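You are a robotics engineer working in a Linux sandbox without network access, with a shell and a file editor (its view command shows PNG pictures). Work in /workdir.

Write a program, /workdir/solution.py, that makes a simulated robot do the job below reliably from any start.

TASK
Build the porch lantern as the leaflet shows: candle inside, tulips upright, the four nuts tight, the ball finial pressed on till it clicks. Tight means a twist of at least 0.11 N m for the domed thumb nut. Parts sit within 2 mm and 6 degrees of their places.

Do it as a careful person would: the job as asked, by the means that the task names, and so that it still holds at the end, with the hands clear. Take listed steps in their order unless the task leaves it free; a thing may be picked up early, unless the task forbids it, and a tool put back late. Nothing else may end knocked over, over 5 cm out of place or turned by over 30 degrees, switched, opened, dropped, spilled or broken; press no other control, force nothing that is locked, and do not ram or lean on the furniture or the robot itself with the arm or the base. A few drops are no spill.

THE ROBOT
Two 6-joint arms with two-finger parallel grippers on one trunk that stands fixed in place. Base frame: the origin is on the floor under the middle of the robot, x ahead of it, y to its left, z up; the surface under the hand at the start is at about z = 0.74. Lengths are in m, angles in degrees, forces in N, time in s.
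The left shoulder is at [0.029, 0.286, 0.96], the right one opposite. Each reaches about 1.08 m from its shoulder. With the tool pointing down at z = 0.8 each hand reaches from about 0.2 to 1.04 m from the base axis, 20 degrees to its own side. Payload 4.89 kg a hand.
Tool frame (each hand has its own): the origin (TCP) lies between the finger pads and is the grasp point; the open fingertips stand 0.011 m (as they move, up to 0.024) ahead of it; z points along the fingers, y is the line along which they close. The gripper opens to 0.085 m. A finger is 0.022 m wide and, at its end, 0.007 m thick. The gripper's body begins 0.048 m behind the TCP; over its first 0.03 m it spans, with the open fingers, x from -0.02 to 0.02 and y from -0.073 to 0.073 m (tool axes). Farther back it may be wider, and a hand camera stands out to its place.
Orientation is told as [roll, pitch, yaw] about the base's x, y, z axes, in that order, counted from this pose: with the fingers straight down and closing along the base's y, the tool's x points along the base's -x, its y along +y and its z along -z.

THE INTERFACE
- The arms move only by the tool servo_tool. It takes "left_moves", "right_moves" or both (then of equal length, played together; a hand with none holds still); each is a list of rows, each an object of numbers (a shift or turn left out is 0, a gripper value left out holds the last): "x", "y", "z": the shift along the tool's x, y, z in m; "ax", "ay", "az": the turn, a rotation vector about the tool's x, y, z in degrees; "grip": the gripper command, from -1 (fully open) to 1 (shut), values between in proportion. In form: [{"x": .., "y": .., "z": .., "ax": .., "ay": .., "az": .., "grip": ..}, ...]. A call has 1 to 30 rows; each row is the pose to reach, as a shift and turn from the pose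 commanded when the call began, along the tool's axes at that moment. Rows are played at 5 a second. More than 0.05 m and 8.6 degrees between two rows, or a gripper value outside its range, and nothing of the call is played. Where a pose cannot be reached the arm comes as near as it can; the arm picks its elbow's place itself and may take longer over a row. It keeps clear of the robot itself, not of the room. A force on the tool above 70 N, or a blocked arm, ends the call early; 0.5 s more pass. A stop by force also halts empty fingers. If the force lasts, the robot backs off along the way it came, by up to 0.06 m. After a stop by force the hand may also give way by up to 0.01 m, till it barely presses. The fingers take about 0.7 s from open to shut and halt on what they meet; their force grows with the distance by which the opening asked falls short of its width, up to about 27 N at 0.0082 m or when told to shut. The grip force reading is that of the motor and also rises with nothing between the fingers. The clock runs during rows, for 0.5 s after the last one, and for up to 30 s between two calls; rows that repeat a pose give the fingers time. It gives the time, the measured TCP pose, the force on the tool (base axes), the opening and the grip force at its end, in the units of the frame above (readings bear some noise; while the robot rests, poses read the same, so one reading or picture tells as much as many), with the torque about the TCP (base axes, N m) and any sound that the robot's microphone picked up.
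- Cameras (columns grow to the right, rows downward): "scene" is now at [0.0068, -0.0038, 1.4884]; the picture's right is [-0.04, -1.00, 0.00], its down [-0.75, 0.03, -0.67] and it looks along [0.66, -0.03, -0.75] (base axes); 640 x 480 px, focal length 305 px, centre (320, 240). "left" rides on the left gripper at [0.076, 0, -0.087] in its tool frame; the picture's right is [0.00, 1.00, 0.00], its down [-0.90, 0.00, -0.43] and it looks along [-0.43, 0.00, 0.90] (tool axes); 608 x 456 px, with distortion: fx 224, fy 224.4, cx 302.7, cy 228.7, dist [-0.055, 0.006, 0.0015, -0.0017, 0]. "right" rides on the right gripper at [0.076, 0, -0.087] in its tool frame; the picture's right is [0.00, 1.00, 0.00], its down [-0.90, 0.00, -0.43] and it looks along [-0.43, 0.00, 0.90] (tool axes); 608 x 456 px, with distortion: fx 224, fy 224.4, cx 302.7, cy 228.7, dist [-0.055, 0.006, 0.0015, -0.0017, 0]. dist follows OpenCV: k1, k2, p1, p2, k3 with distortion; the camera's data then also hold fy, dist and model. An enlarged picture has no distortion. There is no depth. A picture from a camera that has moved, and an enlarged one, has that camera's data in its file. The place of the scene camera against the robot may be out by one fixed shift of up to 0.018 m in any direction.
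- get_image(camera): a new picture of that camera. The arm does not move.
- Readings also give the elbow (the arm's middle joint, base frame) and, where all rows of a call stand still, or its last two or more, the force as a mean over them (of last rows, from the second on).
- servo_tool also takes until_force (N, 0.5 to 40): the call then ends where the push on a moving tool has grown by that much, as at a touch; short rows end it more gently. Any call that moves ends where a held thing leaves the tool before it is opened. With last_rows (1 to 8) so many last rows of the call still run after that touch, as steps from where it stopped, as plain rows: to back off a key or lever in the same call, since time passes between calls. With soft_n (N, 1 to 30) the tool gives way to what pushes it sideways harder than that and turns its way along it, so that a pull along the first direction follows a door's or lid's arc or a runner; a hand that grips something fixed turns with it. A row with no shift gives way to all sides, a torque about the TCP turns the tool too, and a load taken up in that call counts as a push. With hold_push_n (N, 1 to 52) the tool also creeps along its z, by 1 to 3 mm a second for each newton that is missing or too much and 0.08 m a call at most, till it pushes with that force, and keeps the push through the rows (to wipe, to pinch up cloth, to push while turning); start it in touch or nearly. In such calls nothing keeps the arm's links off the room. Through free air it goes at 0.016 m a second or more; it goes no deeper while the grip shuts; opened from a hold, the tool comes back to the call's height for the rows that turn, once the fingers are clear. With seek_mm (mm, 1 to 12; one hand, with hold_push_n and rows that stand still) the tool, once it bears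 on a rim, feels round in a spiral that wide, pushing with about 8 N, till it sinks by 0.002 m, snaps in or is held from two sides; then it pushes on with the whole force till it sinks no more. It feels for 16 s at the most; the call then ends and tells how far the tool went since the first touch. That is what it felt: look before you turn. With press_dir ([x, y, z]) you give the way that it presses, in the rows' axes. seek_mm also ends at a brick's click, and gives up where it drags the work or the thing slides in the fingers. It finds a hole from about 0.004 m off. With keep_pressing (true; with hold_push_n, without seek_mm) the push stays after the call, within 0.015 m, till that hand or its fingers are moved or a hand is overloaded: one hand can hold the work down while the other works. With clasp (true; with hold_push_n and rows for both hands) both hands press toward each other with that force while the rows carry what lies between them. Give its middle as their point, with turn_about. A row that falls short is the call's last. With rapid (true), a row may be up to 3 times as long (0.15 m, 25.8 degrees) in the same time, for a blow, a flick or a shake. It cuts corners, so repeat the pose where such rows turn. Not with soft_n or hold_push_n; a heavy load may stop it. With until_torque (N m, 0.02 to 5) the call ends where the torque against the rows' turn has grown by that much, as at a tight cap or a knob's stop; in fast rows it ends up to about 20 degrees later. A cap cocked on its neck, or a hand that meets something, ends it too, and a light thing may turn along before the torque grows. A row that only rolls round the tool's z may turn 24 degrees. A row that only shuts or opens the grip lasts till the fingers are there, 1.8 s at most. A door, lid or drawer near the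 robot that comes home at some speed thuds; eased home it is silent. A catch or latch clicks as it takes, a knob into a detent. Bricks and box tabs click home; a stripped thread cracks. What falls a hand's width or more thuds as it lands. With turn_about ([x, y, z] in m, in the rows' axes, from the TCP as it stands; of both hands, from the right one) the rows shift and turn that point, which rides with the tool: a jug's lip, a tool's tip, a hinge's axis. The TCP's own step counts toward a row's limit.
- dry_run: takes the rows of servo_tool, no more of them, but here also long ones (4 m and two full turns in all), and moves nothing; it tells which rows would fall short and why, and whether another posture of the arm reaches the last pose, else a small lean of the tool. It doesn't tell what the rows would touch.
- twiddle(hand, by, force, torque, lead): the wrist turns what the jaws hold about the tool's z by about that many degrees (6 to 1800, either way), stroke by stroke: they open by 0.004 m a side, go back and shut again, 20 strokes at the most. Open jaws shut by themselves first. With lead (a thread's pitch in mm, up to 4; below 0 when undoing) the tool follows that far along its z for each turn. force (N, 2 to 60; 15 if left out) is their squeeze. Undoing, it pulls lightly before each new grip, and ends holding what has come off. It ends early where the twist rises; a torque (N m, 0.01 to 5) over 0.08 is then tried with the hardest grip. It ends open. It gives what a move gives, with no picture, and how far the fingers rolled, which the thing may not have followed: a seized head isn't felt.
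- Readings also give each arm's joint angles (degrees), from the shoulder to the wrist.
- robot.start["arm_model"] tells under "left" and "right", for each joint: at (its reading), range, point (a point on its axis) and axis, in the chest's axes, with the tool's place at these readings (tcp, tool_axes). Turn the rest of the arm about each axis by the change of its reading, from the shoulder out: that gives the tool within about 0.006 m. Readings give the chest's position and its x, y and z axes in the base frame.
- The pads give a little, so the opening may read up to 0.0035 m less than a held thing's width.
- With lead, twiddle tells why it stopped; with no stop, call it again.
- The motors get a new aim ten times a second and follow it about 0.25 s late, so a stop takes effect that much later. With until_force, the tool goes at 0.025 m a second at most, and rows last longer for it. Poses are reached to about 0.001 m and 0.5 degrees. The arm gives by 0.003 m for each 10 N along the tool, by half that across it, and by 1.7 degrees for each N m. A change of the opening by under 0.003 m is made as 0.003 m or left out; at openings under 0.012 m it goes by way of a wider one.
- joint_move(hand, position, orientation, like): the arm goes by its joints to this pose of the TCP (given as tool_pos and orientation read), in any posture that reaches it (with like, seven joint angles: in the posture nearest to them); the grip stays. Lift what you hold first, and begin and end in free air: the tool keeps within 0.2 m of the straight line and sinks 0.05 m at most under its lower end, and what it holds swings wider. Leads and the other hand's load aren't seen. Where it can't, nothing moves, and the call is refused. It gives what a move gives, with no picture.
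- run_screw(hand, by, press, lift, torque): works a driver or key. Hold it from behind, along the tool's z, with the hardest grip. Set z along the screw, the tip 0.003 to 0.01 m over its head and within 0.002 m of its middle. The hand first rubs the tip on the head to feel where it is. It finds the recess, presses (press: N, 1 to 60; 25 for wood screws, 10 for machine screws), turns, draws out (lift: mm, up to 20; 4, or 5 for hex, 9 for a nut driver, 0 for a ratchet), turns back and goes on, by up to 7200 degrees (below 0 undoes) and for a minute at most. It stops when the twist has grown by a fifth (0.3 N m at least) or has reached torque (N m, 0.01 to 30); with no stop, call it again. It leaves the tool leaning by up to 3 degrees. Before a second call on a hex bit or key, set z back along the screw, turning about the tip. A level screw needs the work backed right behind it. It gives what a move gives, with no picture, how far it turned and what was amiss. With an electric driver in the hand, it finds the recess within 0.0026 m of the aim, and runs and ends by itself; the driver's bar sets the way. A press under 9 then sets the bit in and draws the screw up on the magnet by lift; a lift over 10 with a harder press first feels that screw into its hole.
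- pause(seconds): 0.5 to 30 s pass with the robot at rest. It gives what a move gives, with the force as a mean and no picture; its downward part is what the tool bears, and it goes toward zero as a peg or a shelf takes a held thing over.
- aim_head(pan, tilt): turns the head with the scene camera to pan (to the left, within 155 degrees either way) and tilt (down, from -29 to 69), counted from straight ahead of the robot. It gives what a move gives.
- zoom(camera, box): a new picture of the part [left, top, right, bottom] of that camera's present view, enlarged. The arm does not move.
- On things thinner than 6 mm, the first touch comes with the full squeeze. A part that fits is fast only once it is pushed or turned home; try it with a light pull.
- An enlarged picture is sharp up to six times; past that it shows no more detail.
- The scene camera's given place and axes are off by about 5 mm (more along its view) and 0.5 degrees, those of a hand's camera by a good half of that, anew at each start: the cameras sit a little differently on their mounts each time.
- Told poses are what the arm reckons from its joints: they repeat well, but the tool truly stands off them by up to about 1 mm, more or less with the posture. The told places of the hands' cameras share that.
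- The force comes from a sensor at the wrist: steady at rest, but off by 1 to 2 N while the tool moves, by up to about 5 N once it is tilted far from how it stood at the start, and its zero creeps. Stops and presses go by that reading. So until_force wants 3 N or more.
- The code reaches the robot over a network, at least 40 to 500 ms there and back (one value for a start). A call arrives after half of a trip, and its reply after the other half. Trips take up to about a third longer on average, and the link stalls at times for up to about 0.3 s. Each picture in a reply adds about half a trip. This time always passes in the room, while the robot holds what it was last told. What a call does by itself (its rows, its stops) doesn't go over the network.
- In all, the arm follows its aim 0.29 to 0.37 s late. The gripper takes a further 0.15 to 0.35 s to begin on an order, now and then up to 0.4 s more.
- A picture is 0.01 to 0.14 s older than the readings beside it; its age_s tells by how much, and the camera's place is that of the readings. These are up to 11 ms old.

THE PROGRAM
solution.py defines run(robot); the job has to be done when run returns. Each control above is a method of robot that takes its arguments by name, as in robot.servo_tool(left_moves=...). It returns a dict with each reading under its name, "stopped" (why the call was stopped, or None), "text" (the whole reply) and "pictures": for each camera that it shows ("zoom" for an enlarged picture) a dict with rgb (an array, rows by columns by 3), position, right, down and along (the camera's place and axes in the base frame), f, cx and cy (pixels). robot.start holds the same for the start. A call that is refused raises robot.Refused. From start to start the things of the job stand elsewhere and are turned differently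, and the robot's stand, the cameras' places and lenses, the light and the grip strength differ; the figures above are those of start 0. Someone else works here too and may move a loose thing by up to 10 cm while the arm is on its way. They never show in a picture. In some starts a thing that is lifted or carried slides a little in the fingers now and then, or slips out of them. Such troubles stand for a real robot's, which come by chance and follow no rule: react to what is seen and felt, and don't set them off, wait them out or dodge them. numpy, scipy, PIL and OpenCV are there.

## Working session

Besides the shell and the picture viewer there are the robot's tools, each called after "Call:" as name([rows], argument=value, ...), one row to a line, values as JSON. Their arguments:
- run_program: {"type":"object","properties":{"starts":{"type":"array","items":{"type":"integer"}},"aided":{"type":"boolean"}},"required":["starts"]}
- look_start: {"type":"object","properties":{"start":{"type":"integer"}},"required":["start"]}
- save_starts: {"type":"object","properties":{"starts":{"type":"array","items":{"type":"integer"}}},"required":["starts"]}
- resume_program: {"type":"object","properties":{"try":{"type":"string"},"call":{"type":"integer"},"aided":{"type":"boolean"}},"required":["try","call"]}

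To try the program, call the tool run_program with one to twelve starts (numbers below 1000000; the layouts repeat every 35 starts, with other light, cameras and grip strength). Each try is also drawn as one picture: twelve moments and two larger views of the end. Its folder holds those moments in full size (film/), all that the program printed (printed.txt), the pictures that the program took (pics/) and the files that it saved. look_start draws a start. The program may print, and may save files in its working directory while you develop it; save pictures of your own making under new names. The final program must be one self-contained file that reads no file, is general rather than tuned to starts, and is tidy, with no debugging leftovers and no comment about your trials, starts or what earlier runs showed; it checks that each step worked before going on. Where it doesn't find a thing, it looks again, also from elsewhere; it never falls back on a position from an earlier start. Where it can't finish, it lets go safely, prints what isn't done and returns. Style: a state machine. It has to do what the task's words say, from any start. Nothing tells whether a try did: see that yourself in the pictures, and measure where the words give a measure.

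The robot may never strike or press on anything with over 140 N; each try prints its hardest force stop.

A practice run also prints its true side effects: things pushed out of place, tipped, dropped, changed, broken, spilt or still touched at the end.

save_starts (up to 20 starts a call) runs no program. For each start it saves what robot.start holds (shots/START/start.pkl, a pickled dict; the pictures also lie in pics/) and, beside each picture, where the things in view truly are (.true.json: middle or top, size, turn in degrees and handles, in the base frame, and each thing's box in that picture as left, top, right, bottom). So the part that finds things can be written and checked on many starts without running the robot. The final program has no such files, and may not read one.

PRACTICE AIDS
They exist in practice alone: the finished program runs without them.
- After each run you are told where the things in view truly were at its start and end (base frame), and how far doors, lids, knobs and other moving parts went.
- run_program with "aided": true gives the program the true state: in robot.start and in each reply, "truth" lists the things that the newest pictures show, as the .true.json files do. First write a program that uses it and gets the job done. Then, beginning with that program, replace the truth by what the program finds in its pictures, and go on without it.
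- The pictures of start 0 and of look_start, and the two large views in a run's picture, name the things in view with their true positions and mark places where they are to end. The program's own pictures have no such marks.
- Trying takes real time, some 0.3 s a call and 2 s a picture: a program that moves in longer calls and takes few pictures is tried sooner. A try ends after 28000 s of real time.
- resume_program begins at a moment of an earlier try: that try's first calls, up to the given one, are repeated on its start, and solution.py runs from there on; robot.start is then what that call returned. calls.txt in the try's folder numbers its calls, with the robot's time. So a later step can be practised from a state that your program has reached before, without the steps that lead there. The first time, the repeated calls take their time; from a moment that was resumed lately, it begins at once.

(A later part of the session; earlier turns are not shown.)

```bash
cd /workdir; cat src/d_arm.py
```

```text
# ---------------------------------------------------------------- the arms

class Trouble(Exception):
    """A step did not work out; the state machine recovers and tries again."""


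DOWN = np.diag([-1.0, 1.0, -1.0])
WIDE = 85.0
DETOURS = np.random.default_rng(0).normal(0, (20, 18, 22, 22, 15, 0), (50, 6))     # offsets of the joints


def upright(yaw):
    """Tool axes with the fingers straight down."""
    return turn(Z, yaw) @ DOWN


def fingertip(opening):
    """How far the fingertips stand ahead of the TCP."""
    return float(np.sqrt(57.5 ** 2 - (opening / 2 - 5.5) ** 2)) - 33.0


def prism(half_width, outline):
    return Solid([(x, y, z) for x in (-half_width, half_width) for y, z in outline])


HAND = [Solid(np.r_[rectangle(20, 18, -48), rectangle(21, 38, -70), circle(42, -88, count=8), circle(41, -160, count=8)]),
        box((-58, -30), (-19, 19), (-126, -81)), box((30, 75), (-8, 8), (-129, -100)),
        box((60, 102), (-16, 16), (-124, -79))]
PLINTH = [box((-300, 160), (-600, 600), (0, 788))]
WRIST = [Solid(np.r_[circle(42, -160, count=8), circle(42, -300, count=8)])]


@lru_cache(maxsize=None)
def fingers(opening):
    """The bodies of both fingers in the tool's frame, at an opening in whole mm."""
    y, tip = opening / 2, fingertip(opening)
    ky, kz = np.interp(opening, (0, 45, 85), (57, 63, 63)), np.interp(opening, (0, 45, 85), (-67, -79, -90))
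    pieces = [(11, [(y, tip), (y + 7.5, tip), (y + 7.5, tip - 38), (y, tip - 38)]),
              (8, [(y + 7, tip - 5), (y + 14.5, tip - 8), (y + 14.5, tip - 38), (y + 7, tip - 38)]),
              (14, [(y + 1, tip - 40), (y + 14, tip - 37), (y + 32, tip - 45), (y + 33, tip - 56), (y + 1, tip - 50)]),
              (20, [(y + 1, tip - 44), (y + 14, tip - 42), (20, -85), (6, -80)]),
              (14, [(y + 19, tip - 51), (y + 33, tip - 49), (ky + 7, kz + 3), (ky, kz - 8), (ky - 8, kz - 3)])]
    return [prism(half, [(side * a, b) for a, b in points]) for half, points in pieces for side in (-1, 1)]


@lru_cache(maxsize=None)
def tube(radius, start, end):
    return [Solid(np.r_[circle(radius, start, count=8), circle(radius, end, count=8)])]


class Chain:
    """An arm's joints, and the way to reach a pose in the posture that it starts in."""

    def __init__(self, start, side):
        model, used = start["arm_model"][side], [0, 1, 3, 4, 5, 6]
        chest = pose(1000 * np.array(start["chest position"]), np.array(start["chest axes"]).T)
        self.at, self.ranges = np.array(model["at"])[used], np.array(model["range"])[used]
        self.points = apply(chest, 1000 * np.array(model["point"])[used])
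        self.axes = unit(np.array(model["axis"])[used] @ chest[:3, :3].T)
        self.tool = chest @ pose(1000 * np.array(model["tcp"]), np.array(model["tool_axes"]).T)
        self.length = (self.tool[:3, 3] - self.points[4]) @ self.tool[:3, 2]
        self.roll_sense = np.sign(self.axes[5] @ self.tool[:3, 2])

    def solve(self, T):
        """Joint angles and the arm's bodies, from the wrist back to the foot, for a tool pose; None out of reach."""
        (foot, shoulder, elbow, wrist, _, _), (up, n, _, _, bend, _) = self.points, self.axes
        home = self.tool[:3, 3] - self.length * self.tool[:3, 2]
        goal = T[:3, 3] - self.length * T[:3, 2]
        aside, radius = (home - foot) @ n, norm(cross(goal - foot, up))
        if radius < abs(aside) + 50:
            return None
        slant = np.degrees(np.arccos(aside / radius)) * np.sign(signed_angle(n, home - foot, up))
        pan = wrap(signed_angle(n, goal - foot, up) - slant)
        panned = turn(up, pan)
        goal, R = foot + panned.T @ (goal - foot), panned.T @ T[:3, :3]
        new_bend = unit(cross(n, R[:, 2])) * np.sign(cross(n, self.tool[:3, 2]) @ bend)
        knuckle = goal - ((home - wrist) @ bend) * new_bend
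        upper, fore, span = (v - (v @ n) * n for v in (elbow - shoulder, wrist - elbow, knuckle - shoulder))
        cosine = (span @ span - upper @ upper - fore @ fore) / (2 * norm(upper) * norm(fore))
        if abs(cosine) > 0.97:
            return None
        was = signed_angle(upper, fore, n)
        flex = np.degrees(np.arccos(cosine)) * np.sign(was) - was
        lift = signed_angle(upper + turn(n, flex) @ fore, span, n)
        pitch = signed_angle(bend, new_bend, n)
        carried = turn(n, pitch) @ self.tool[:3, :3]
        sway = signed_angle(carried[:, 2], R[:, 2], new_bend)
        roll = signed_angle(turn(new_bend, sway) @ carried[:, 0], R[:, 0], R[:, 2]) * self.roll_sense
        senses = [1, 1, np.sign(self.axes[2] @ n), np.sign(self.axes[3] @ n), 1, 1]
        angles = self.at + np.array([pan, lift, flex, pitch - lift - flex, sway, roll]) * senses
        angles[5] = wrap(angles[5])
        elbow = shoulder + turn(n, lift) @ upper + ((wrist - shoulder) @ n) * n
        wrist = knuckle + ((wrist - knuckle) @ n) * n
        inner = shoulder + turn(n, lift) @ upper
        links = []
        for a, b, radius, beyond in ((knuckle, goal, 44, 62), (wrist, knuckle, 44, 62), (wrist, elbow, 48, 45),
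                                     (elbow, inner, 64, 52), (shoulder, inner, 65, 0), (shoulder, foot, 77, 77)):
            place = pose(foot + panned @ (a - foot), panned @ swing(Z, b - a))
            links.append((tube(radius, -beyond, round(norm(b - a))), place))
        return angles, links + [(tube(85, -400, 80), pose(foot))]

    def tool_at(self, angles):
        T = self.tool
        for point, axis, angle in zip(self.points[::-1], self.axes[::-1], (angles - self.at)[::-1]):
            R = turn(axis, angle)
            T = pose(point - R @ point, R) @ T
        return T

    def sweep(self, first, last):
        """Tool poses, one row apart, as the joints go evenly from the first angles to the last."""
        shares = np.linspace(0, 1, 25)
        marks = [self.tool_at(first + share * (last - first)) for share in shares]
        rows = np.cumsum([1e-9] + [max(np.divide(gap(a, b), (40, 7))) + 1e-9 for a, b in zip(marks, marks[1:])])
        shares = np.interp(np.linspace(0, rows[-1], math.ceil(rows[-1]) + 1)[1:], rows, shares)
        return [self.tool_at(first + share * (last - first)) for share in shares]

    def allows(self, angles, margin=8.0):
        return bool(np.all((angles > self.ranges[:, 0] + margin) & (angles < self.ranges[:, 1] - margin))
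                    and 22 < angles[4] < 158)


class Arm:
    def __init__(self, robot, readings, side):
        self.robot, self.readings, self.side = robot, readings, side
        self.sign = 1 if side == "left" else -1
        self.chain = Chain(robot.start, side)
        self.lens = {k: v for k, v in robot.start["pictures"][side].items() if k != "rgb"}
        self.lens["size"] = robot.start["pictures"][side]["rgb"].shape[1::-1]
        self.mount = inverse(self.T) @ told_pose(self.lens)
        self.correction, self.calibrated = np.eye(4), False
        self.home = None        # where it waits while the other arm works
        self.held = None        # a Thing, with its pose in the tool's frame
        self.taken = None       # that pose as it was when the part was gripped, or when it last slid
        self.barred = []        # poses that it has lately failed to get to
        self.heard = ""

    def read(self, name):
        return np.asarray(self.readings[f"{self.side}_{name}"], float)

    @property
    def T(self):
        axes = Rotation.from_euler("xyz", self.read("orientation"), degrees=True).as_matrix() @ DOWN
        return pose(1000 * self.read("tool_pos"), axes)

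    @property
    def opening(self):
        return 1000 * float(self.read("opening"))

    @property
    def force(self):
        return self.read("ft_force")

    @property
    def clicked(self):
        return "snap" in self.heard or "click" in self.heard

    def call(self, name, **arguments):
        try:
            reply = getattr(self.robot, name)(**arguments)
        except self.robot.Refused as refusal:
            raise Trouble(f"{name} was refused: {refusal}")
        self.readings.update(reply)
        self.heard += str(reply.get("heard", ""))
        return reply

    def play(self, poses, opening=None, **options):
        """Runs through tool poses, one per row. Returns why it stopped early, or None."""
        poses = list(poses)
        while poses:
            back, rows = inverse(self.T), []
            while poses and len(rows) < 30:
                step = back @ poses[0]
                twist = rotvec(step[:3, :3])
                if rows and norm(twist) > 150:
                    break
                poses.pop(0)
                rows.append(dict(zip(("x", "y", "z", "ax", "ay", "az"), map(float, np.r_[step[:3, 3] / 1000, twist]))))
                if opening is not None:
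                    rows[-1]["grip"] = float(np.clip(1 - 2 * opening / WIDE, -1, 1))
            reply = self.call("servo_tool", **{f"{self.side}_moves": rows}, **options)
            if reply["stopped"]:
                return reply["stopped"]
            if poses and not np.less(gap(self.T, poses[0]), (49.5, 8.5)).all():
                note("CUT", desc(self.T), desc(poses[0]), reply["text"][-200:])
                break
        return None

    def line(self, goal, step=30.0, start=None):
        start = self.T if start is None else start
        distance, angle = gap(start, goal)
        count = max(1, int(np.ceil(max(distance / step, angle / 7.0))))
        return [blend(start, goal, (k + 1) / count) for k in range(count)]

    def follow(self, poses):
        stop = self.play(poses)
        if stop:
            raise Trouble(f"the {self.side} arm {stop}")

    def go(self, goal, step=30.0):
        """A straight move."""
        self.follow(self.line(goal, step) + [goal])

    def rise(self, height):
        """Goes straight up by a height, or by as much of it as the arm reaches."""
        goals = (shifted(self.T, share * height * Z) for share in (1, 0.85, 0.7, 0.55))
        self.go(next((T for T in goals if self.links(T)), shifted(self.T, 0.4 * height * Z)), 12)

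    def settle(self, goal, tolerance):
        """Comes down on a pose again and again, until the readings agree with it sideways."""
        for _ in range(5):
            self.follow(self.line(shifted(goal, 3 * Z), 12.0) + [goal] * 2)
            if norm((self.T - goal)[:2, 3]) < tolerance:
                return

    def set_opening(self, opening):
        if abs(self.opening - opening) > 1.5 or self.held:
            self.play([self.T] * 3, opening)

    def shut_on(self, width):
        """Shuts the fingers: slowly up to a part's width, then with full force."""
        for opening in (width + 3, 0):
            self.play([self.T] * 3, opening)

    def parts(self, T):
        """All of the arm's bodies at a tool pose."""
        solved = self.chain.solve(T)
        return self.hand(T, self.opening) + (solved[1] if solved else [])

    def links(self, T):
        """The bodies from wrist to elbow at a tool pose; None if the arm can't take it."""
        solved = self.chain.solve(T)
        if solved is None or not self.chain.allows(solved[0]):
            return None
        angles, links = solved
        if angles[2] > 120 and Bodies(links[:2] + [(HAND + WRIST, T)]).clearance(Bodies(links[4:]), 14, 14) < 14:
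            return None
        return links[:4]

    def shuns(self, T):
        return any(distance < 70 and angle < 20 for distance, angle in (gap(T, P) for P in self.barred))

    def hand(self, T, opening):
        return [(fingers(round(opening)) + HAND + WRIST, T)]

    def fits(self, poses, obstacles, margin, droop=0.0):
        """Whether the arm keeps a margin to the obstacles at all the tool poses, even if its load slides down."""
        for T in poses:
            links = self.links(T)
            load = [(self.held.shape.solids, shifted(T @ self.held.T, -drop * Z)) for drop in {0, droop}] if self.held else []
            if links is None or Bodies(self.hand(T, self.opening) + load + links).clearance(obstacles, margin, margin) < margin:
                return False
        return True

    def perches(self, T, top, obstacles, margin, droop):
        """The poses straight over T, up to a height, at which the arm has room to swing away."""
        out, least = [], None
        for rise in np.arange(0, top - T[2, 3], 15):
            P = shifted(T, rise * Z)
            solved = self.chain.solve(P)
            if solved is None or (out and self.links(P) is None):
                break
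            room = Bodies(solved[1][:4]).clearance(obstacles, 4)
            least = room - 2 if least is None else least
            if room < least:
                break
            if self.fits([P], obstacles, margin, droop):
                out.append(P)
        return out

    def crossings(self, ups, overs, level):
        """Ways from one of the first poses to one of the others: direct ones near a height, then roundabout ones."""
        nearest = lambda poses, height: int(np.argmin([abs(T[2, 3] - height) for T in poses]))
        pairs = dict.fromkeys((nearest(ups, level + extra), nearest(overs, level + extra))
                              for extra in (0, 20, 50, 90, 140, 200, 260, -60, -130, -400))
        ends = [(ups[i], overs[j], self.chain.solve(ups[i])[0], self.chain.solve(overs[j])[0]) for i, j in pairs]
        for up, over, first, last in ends:
            yield [up] + self.chain.sweep(first, last)[:-1] + [over]
        for detour, (up, over, first, last) in zip(DETOURS, itertools.cycle(ends)):
            via = (first + last) / 2 + detour
            if self.chain.allows(via):
                yield [up] + self.chain.sweep(first, via) + self.chain.sweep(via, last)[:-1] + [over]

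    def foothold(self, obstacles):
        """The present pose or, if the arm stands at one of its limits there, a pose close by where it doesn't."""
        T = self.T
        inward, plumb = unit((self.chain.points[1] - T[:3, 3]) * (1, 1, 0)), swing(T[:3, 2], -Z) @ T[:3, :3]
        near = (blend(shifted(T, size * way), pose(T[:3, 3] + size * way, plumb), share * size / 100)
                for size, share, way in itertools.product((3, 8, 16, 32), (0, 1), (inward, Z, -inward, -Z)))
        return T if self.links(T) else next((P for P in near if self.fits([P], obstacles, 0.5)), T)

    def route(self, goal, obstacles):
        """A way up, across and down to a pose that keeps as clear of the obstacles as it can."""
        start, level = self.foothold(obstacles), max(self.T[2, 3], goal[2, 3])
        for margin, droop in [(14, 14)] * bool(self.held) + [(14, 0), (6, 0), (2, 0)]:
            ups, overs = (self.perches(T, level + 260, obstacles, margin, droop) for T in (start, goal))
            for way in self.crossings(ups, overs, level) if ups and overs else ():
                rise = self.line(way[0], 35, start) + way[:1] if way[0][2, 3] > start[2, 3] + 1 else []
                fall = way[-1:] + self.line(goal, 25, way[-1]) if way[-1][2, 3] > goal[2, 3] + 1 else []
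                halves = (blend(a, b, 0.5) for a, b in zip(way, way[1:]))
                if self.fits(itertools.chain(way, halves), obstacles, margin, droop) and self.fits(fall, obstacles, 0.5):
                    return self.line(start) + rise + way[1:] + fall + [goal] * 3
        return None

    def travel(self, goal, obstacles):
        """Goes to a pose if there is a clear way to it, and tells whether it got there."""
        route = self.route(goal, obstacles)
        if route:
            self.follow(route)
            distance, angle = gap(self.T, goal)
            if (distance > 2 or angle > 1.5) and distance < 30 and angle < 15:
                self.go(goal)
            if gap(self.T, goal)[0] < 4:
                return True
        note("FELL SHORT", bool(route), desc(self.T), desc(goal))
        self.barred.append(goal)
        return False

    def leaning(self, point, axes, angle):
        """The axes tipped so that the wrist comes nearer to the shoulder, for a longer reach."""
        return turn(unit(cross(Z, self.chain.points[0] - point)), angle) @ axes

    def vantage(self, point, distance, axes):
        """The tool pose with the given axes that has a point in the middle of the picture."""
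        return pose(point - axes @ apply(self.mount, distance * Z), axes)

    def look(self, points):
        """An enlarged picture that takes in the given points."""
        picture = zoom_on(self, self.side, self.lens, self.T @ self.mount, points)
        blockers = [(fingers(round(self.opening)) + HAND[:1], self.T, 1.5)]
        tool = pose(self.T[:3, 3], told_pose(picture)[:3, :3] @ self.mount[:3, :3].T)
        view = View(picture, tool @ self.mount, self.correction, blockers)
        view.tool = tool
        return view


def zoom_on(arm, camera, lens, T, points):
    q = apply(inverse(T), np.reshape(points, (-1, 3)))
    xy = np.clip(q[:, :2] / np.maximum(q[:, 2:], 10), -1.6, 1.6)
    k1, k2 = lens.get("dist", (0, 0))[:2]
    r2 = np.sum(xy ** 2, axis=1, keepdims=True)
    pixels = lens["f"] * xy * (1 + k1 * r2 + k2 * r2 ** 2) + (lens["cx"], lens["cy"])
    size = np.array(lens["size"], float)
    low, high = np.clip(pixels.min(axis=0), 0, size), np.clip(pixels.max(axis=0), 0, size)
    half = size * np.clip(np.max((high - low) / size), 1 / 6, 1) / 2
    middle = np.clip((low + high) / 2, half, size - half)
    edges = [int(round(v)) for v in (*(middle - half), *(middle + half))]
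    return arm.call("zoom", camera=camera, box=edges)["pictures"]["zoom"]
```

```bash
cd /workdir; cat src/e_bench.py
```

```text
# ---------------------------------------------------------------- what stands where

TABLE_GUESS = 741.0
KIT = {FRAME: 1, PANEL: 4, POST: 4, ROOF: 1, CANDLE: 1, HOLDER: 1, FINIAL: 1, NUT: 4}
SMALL = (NUT, FINIAL)
STANDS = {POST: POST_PEG, PANEL: PANEL_RACK, FRAME: FRAME_RESTS}
SURE, PLAUSIBLE = 0.55, 0.42     # merits of a fit

# Seen from the mat: the table, the walls on the left and behind, and the cabinet on the left wall.
TABLE_FRONT = -230.0
ROOM = [box((TABLE_FRONT, 600), (-900, 720), (-60, -MAT_THICKNESS)), box((-1200, 600), (715, 900), (-60, 1200)),
        box((570, 700), (-1200, 900), (-60, 1200)), box((-860, -435), (562, 720), (240, 560))]
UNSEEN = box((-220, 220), (-450, 450), (0, ROD_TOP + 10))


@dataclass(eq=False)
class Thing:
    shape: Shape
    T: np.ndarray

    @property
    def middle(self):
        return apply(self.T, self.shape.middle)

    @property
    def tilt(self):
        return angle_between(self.T[:3, 2], Z)

    @property
    def heading(self):
        """Which way it is tilted."""
        return math.degrees(math.atan2(self.T[1, 2], self.T[0, 2]))

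    @property
    def bottom(self):
        return float(apply(self.T, self.shape.corners)[:, 2].min())

    @property
    def top(self):
        return float(apply(self.T, self.shape.corners)[:, 2].max())


def resting(shape, tilt, heading, spin=0.0, lift=0.0):
    """The part tipped by `tilt` toward `heading`, with its middle over the origin and its bottom at `lift`."""
    axes = turn(Z, heading) @ turn(Y, tilt) @ turn(Z, spin)
    T = pose(-axes @ shape.middle, axes)
    return shifted(T, (lift - Thing(shape, T).bottom) * Z)


LYING = {FINIAL: 83.5, ROOF: 131.0}


def stances(shape, fallen):
    """The ways in which a part may rest: as laid out, or after a fall."""
    lying = LYING.get(shape, 90.0)
    if shape in SMALL:
        return [resting(shape, lying, h) for h in range(0, 360, 20)] + [resting(shape, 0, 0)]
    if not fallen or shape.name == "base":
        period, step = min(shape.spin, 180 if shape is PANEL else 90), 15 if shape is POST else 5
        lifts = (0, 12) if shape is FRAME else (0,)
        return [resting(shape, 0, h, lift=lift) for h in range(0, max(period, 1), step) for lift in lifts]
    if shape is FRAME:
        return [resting(shape, 10, h, spin) for h in range(0, 360, 45) for spin in range(0, 90, 6)]
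    step, spin = (15, 0) if shape in (HOLDER, CANDLE, ROOF) else (5, 90 if shape is PANEL else 0)
    out = [resting(shape, lying, h, spin) for h in range(0, 180 if shape in (POST, PANEL) else 360, step)]
    return out + ([resting(shape, 180, 0)] if shape is HOLDER else [])


def grid(xs, ys, step):
    return np.mgrid[xs[0]:xs[1] + 1:step, ys[0]:ys[1] + 1:step, 0:1].reshape(3, -1).T.astype(float)


def look_alikes(shape, T):
    """Other poses that a rough search can't tell from this one."""
    about = lambda R, centre: pose(centre - R @ centre, R)
    thing = Thing(shape, T)
    if shape is POST:
        turns = [T @ level(0, 0, 0, a) for a in (90, 180, 270)]
        flips = [P @ about(turn(X, 180), shape.middle) for P in [T] + turns] if thing.tilt > 45 else []
        return turns + flips
    if shape in (NUT, HOLDER) and thing.tilt > 40:
        return [T @ about(turn(X, 180), shape.middle)]
    return []


def best_of(fits):
    return max(fits, key=lambda f: f.merit, default=Fit(None))


def step_for(shape):
    """How finely a search has to comb the bench for a part."""
    return 3 if shape in SMALL or shape in (POST, PANEL) else 5


def unspun(shape, T):
    """A round part's pose with its y axis level."""
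    if shape.spin or abs(T[2, 2]) > 0.9999:
        return T
    across = unit(np.cross(Z, T[:3, 2]))
    return pose(T[:3, 3], np.column_stack([np.cross(across, T[:3, 2]), across, T[:3, 2]]))


class Bench:
    def __init__(self):
        self.mat = None
        self.leaflet = None
        self.fixtures = []
        self.base = None
        self.fitted = []        # Things with their poses in the base's frame
        self.loose = []
        self.lost = []          # Things that are no longer where they were last seen
        self.surveyed = False

    def on_mat(self, points, margin=0.0):
        return (np.abs(apply(inverse(self.mat), points)[..., :2]) < np.array(MAT_HALF) - margin).all(axis=-1)

    def floor(self, points, margin=0.0):
        return self.mat[2, 3] - MAT_THICKNESS * ~self.on_mat(points, margin)

    def on_floor(self, points):
        return np.c_[points[:, :2], self.floor(points)]

    def everywhere(self, step, beyond=80):
        x, y = np.array(MAT_HALF) + beyond
        return self.on_floor(apply(self.mat, grid((-x, x), (-y, y), step)))

    def around(self, point, radius, step):
        return self.on_floor(point + grid((-radius, radius), (-radius, radius), step))

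    def lantern(self):
        """The base with all that is on it, as one shape."""
        shape = Shape("base", "wood", 90)
        shape.add(BASE, np.eye(4))
        shape.filling = BASE.filling
        for thing in self.fitted:
            shape.add(thing.shape, thing.T)
        return shape

    def lantern_parts(self):
        if self.base is None:
            return []
        return [(BASE.solids, self.base)] + [(t.shape.solids, self.base @ t.T) for t in self.fitted]

    def surroundings(self, without=None):
        """Everything off the lantern, but for the bench's top."""
        leaflet = [] if self.leaflet is None else [(LEAFLET.solids, self.leaflet)]
        return self.fixtures + leaflet + [(t.shape.solids, t.T) for t in self.loose if t is not without]

    def things(self, without=None):
        return self.surroundings(without) + self.lantern_parts()

    def room(self):
        """The mat, the table, the walls and the robot's plinth; before the survey also all the space that the kit may take."""
        return [(MAT.solids + ROOM + ([] if self.surveyed else [UNSEEN]), self.mat), (PLINTH, np.eye(4))]

    def screens(self, without=None):
        return [(solids, T, 0.5) for solids, T in self.things(without)]

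    def skyline(self):
        """The height that nothing of the kit reaches over."""
        return max([self.base[2, 3] + ROD_TOP] + [Thing(t.shape, self.base @ t.T).top for t in self.fitted])

    def crowded(self):
        """The small parts that lie close to the lantern."""
        return [thing for thing in self.loose if thing.shape in SMALL
                and BASE.solids[0].distance(apply(inverse(self.base), thing.middle[None]))[0] < 55]

    def room_at(self, spots, thing, edges=True):
        """How far spots are from all other things and, if asked, from the mat's and the table's edges."""
        spots, room = self.on_floor(spots), np.full(len(spots), 200.0)
        for solids, T in self.things(thing):
            for solid, height in itertools.product(solids, (5, 40)):
                room = np.minimum(room, solid.distance(apply(inverse(T), spots + height * Z)))
        local = apply(inverse(self.mat), spots)[:, :2]
        brink = np.minimum(np.abs((np.abs(local) - MAT_HALF).max(axis=1)), local[:, 0] - TABLE_FRONT)
        return np.minimum(room, brink) if edges else room

    def free_spots(self, thing):
        """Spots on the mat with room round them, the handiest first."""
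        spots = self.everywhere(15, -30 - thing.shape.radius / 2)
        room = self.room_at(spots, thing, False) - thing.shape.radius
        worth = np.minimum(room, 55) - 0.03 * np.linalg.norm(spots - thing.middle, axis=1)
        out = []
        while len(out) < 8 and worth.max() > 0:
            out.append(spots[np.argmax(worth)])
            worth[np.linalg.norm(spots - out[-1], axis=1) < 50] = -1
        return out

    def missing(self, shape):
        return KIT[shape] - sum(t.shape is shape for t in self.loose + self.fitted)

    def is_free(self, shape, T, without=None):
        others = [(solids, P) for solids, P in self.things(without) if solids not in STANDS.values()]
        return not others or Bodies([(shape.solids, T)]).clearance(Bodies(others), 0) > -3.5

    def is_resting(self, shape, T, fallen):
        thing = Thing(shape, T)
        if shape in SMALL and not (thing.tilt < 12 or abs(thing.tilt - 90) < 30 or fallen):
            return False
        height = thing.bottom - self.floor(thing.middle)
        return -4 - MAT_THICKNESS * (thing.tilt > 5) < height < (16 if shape is FRAME or fallen else 11)

    def rests(self, shape, T):
        """The poses near T in which a part rests squarely or leans off the mat's edge, each with its slack in tilt."""
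        thing = Thing(shape, T)
        tilt = min((0.0, LYING.get(shape, 90.0), 180.0), key=lambda t: abs(t - thing.tilt))
        axes = swing(T[:3, 2], turn(Z, thing.heading) @ turn(Y, tilt) @ Z) @ T[:3, :3]
        if shape.spin and 0 < tilt < 180:
            axes = axes @ turn(Z, wrap(signed_angle(axes[:, 1], np.cross(Z, axes[:, 2]), axes[:, 2]), 90))

        def landed(axes, floor):
            P = pose(thing.middle - axes @ shape.middle, axes)
            return shifted(P, (floor - Thing(shape, P).bottom) * Z)

        top, corners = self.mat[2, 3], apply(landed(axes, 0), shape.corners)
        feet, out = corners[corners[:, 2] < 1.5], []
        if self.on_mat(thing.middle, -4):
            out.append((landed(axes, top + 12 * (shape is FRAME and thing.bottom > top + 6)), 0.1))
        if not self.on_mat(feet, 3).any():
            out.append((landed(axes, top - MAT_THICKNESS), 0.1))
        local = apply(inverse(self.mat), thing.middle)
        side = int(np.argmax(np.abs(local[:2]) - MAT_HALF))
        outward = np.sign(local[side]) * self.mat[:3, side]
        beyond = (feet - self.mat[:3, 3]) @ outward - MAT_HALF[side]
        if beyond.min() < 10 and beyond.max() > max(MAT_THICKNESS, -0.4 * beyond.min()):
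            lean = min(math.degrees(math.asin(MAT_THICKNESS / beyond.max())), 30.0)
            P = landed(turn(cross(Z, outward), lean) @ axes, top - MAT_THICKNESS)
            crown = (T - P)[:3, 2] * shape.middle[2] * (1, 1, 0)
            out += [(shifted(P, side * crown), 4.0) for side in ((0, 1, -1) if norm(crown) > 2 else (0,))]
        return out

    def refine(self, views, shape, T, others, reach=3.0):
        """The best fit near a rough pose; resting on the bench is likelier than leaning on something else."""
        def rested(P, slack, reach):
            foot = shape.corners[np.argmin(apply(P, shape.corners)[:, 2])] if slack > 1 else None
            return fit(views, shape, P, (6, 6, 0.15, slack, slack, 10), reach, others, foot)

        def attempt(guess, reach):
            free = fit(views, shape, guess, (6, 6, 4, 3, 3, 6) if shape.radius > 55 else (6, 6, 5, 9, 9, 12), reach, others)
            corners = apply(free.T, shape.corners)
            free.score -= 0.1 if np.min(corners[:, 2] - self.floor(corners, 3)) > -2.5 else 0.3
            return best_of([free] + [rested(*rest, reach) for P in (guess, free.T) for rest in self.rests(shape, P)])

        best = attempt(T, reach)
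        if best.merit > 0.25:
            best = best_of([best] + [attempt(P, 1.0 if shape is POST else 3.0) for P in look_alikes(shape, best.T)])
        best.T = unspun(shape, best.T)
        return best

    def sightings(self, views, shape, places, step, wanted, fallen, without=None):
        """Fits of a shape that could be real parts and aren't known yet, the best first."""
        screens = self.screens(without)
        for solids, T in self.things(without):
            for solid in solids:
                places = places[solid.distance(apply(inverse(T), places + 8 * Z)) > -1] if solids not in STANDS.values() else places
        rough = scan(views, shape, stances(shape, fallen), places, step, 3 * wanted + 4, screens)
        fits = [fit(views, shape, T, (6, 6, 3, 1, 1, 8), step + 1.0, screens) for T in rough]
        fits = [f for f in sorted(fits, key=lambda f: -f.merit) if f.merit > 0.2 and self.is_free(shape, f.T, without)]
        good = []
        for first in fits:
            near = [f for f in good if norm(apply(f.T, shape.middle) - apply(first.T, shape.middle)) < 9]
            if len(good) < 2 * wanted + 2 and len(near) < 2 and all(gap(f.T, first.T)[1] > 20 for f in near):
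                good.append(self.refine(views, shape, first.T, screens))
        good = [f for f in good if f.merit > PLAUSIBLE and self.is_resting(shape, f.T, fallen)]
        return sorted(good, key=lambda f: -f.merit)

    def search(self, views, shape, places, step, wanted=1, fallen=False):
        """Adds up to `wanted` parts of a shape that the views show."""
        found = []
        for best in self.sightings(views, shape, places, step, wanted, fallen) if wanted else []:
            if len(found) < wanted and self.is_free(shape, best.T) and not self.is_other_kind(views, shape, best):
                found.append(self.add(shape, best.T))
                log(f"found a {shape.name} at {found[-1].middle.round(1)}, tilt {found[-1].tilt:.0f}, merit {best.merit:.2f}")
        return found

    def add(self, shape, T):
        thing = Thing(shape, T)
        self.loose.append(thing)
        if not self.surveyed and shape in STANDS:
            self.fixtures.append((STANDS[shape], T))
        return thing

    def lose(self, thing):
        if thing in self.loose:
            self.loose.remove(thing)
        self.lost.append(thing)

    def verify(self, views):
        """Finds the lantern anew, and gives up the places of loose parts that the views don't bear out."""
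        for thing in list(self.loose):
            best = fit(views, thing.shape, thing.T, (3, 3, 0.5, 1, 1, 5), 4.0, self.screens(thing))
            note("verify", thing.shape.name, thing.middle, best.score, best.colour, best.count)
            if best.count >= 25 and best.merit < PLAUSIBLE:
                log(f"the {thing.shape.name} is gone from {thing.middle.round()}")
                self.lose(thing)
            elif best.count >= 25 and gap(best.T, thing.T)[0] > 2:
                thing.T = best.T
        if any(view.inside(view.project(apply(self.base, (0, 0, PLATE)))[0], 60) for view in views):
            best = self.fit_lantern(views, 6.0)
            found = best.T if best.score > 0.5 else self.search_base(views, self.around(self.base[:3, 3], 130, 6), 6)
            if found is not None:
                self.place_base(found)

    def fit_lantern(self, views, reach, cover=()):
        screens = [(solids, T, 0.5) for solids, T in self.surroundings()] + list(cover)
        lantern = self.lantern()
        best = fit(views, lantern, self.base, (reach, reach, 0.1, 0.02, 0.02, reach), reach, screens)
        note("lantern", desc(inverse(self.base) @ best.T), best.score, best.colour, best.count)
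        keep(views, [(lantern, best.T)], screens)
        return best

    def place_base(self, T, point=np.zeros(3)):
        """Takes over a fit of the lantern, made level without shifting the given point of it sideways."""
        base = level(0, 0, self.mat[2, 3], yaw_of(self.base) + wrap(yaw_of(T) - yaw_of(self.base), 90))
        point = apply(base, point)
        self.base = shifted(base, (T[:3, 3] + swing(Z, T[:3, 2]) @ (point - base[:3, 3]) - point) * (1, 1, 0))

    def is_other_kind(self, views, shape, best):
        """Nuts and the finial are alike from afar."""
        other = {NUT: FINIAL, FINIAL: NUT}.get(shape)
        if other is None or not self.missing(other):
            return False
        rivals = self.sightings(views, other, self.around(apply(best.T, shape.middle), 10, 2), 2, 1, False)
        return best_of(rivals).merit > best.merit + 0.03

    def search_base(self, views, places, step):
        shape = self.lantern()
        rough = scan(views, shape, stances(shape, False), places, step, 6)
        best = best_of(fit(views, shape, T, (8, 8, 6, 0.1, 0.1, 5), step + 2.0) for T in rough)
        return best.T if best.merit > PLAUSIBLE else None

    def find_leaflet(self, views):
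        turned = [level(70, 0, 0, yaw_of(self.mat) + yaw) for yaw in range(-24, 25, 4)]
        places = apply(self.mat, grid((80, 320), (-250, 250), 12) - MAT_THICKNESS * Z)
        best = best_of(fit(views, LEAFLET, T, (30, 30, 8, 0.5, 0.5, 8), 20)
                       for T in scan(views, LEAFLET, turned, places, 12, 3))
        self.leaflet = best.T if best.score > 0.25 else None

    def refine_mat(self, views):
        """Corrects the head camera's rough idea of the mat, and of the leaflet with it."""
        turned = [level(0, 0, 0, yaw_of(self.mat) + yaw) for yaw in range(-4, 5, 2)]
        rough = scan(views, MAT, turned, self.mat[:3, 3] + grid((-70, 70), (-70, 70), 7), 7, 3)
        best = best_of(fit(views, MAT, T, (20, 20, 0.1, 0.01, 0.01, 3), 10) for T in rough + [self.mat])
        if best.merit < 0.25:
            raise Trouble("the mat's edges are not in sight")
        if self.leaflet is not None:
            self.leaflet = best.T @ inverse(self.mat) @ self.leaflet
        self.mat = best.T
```

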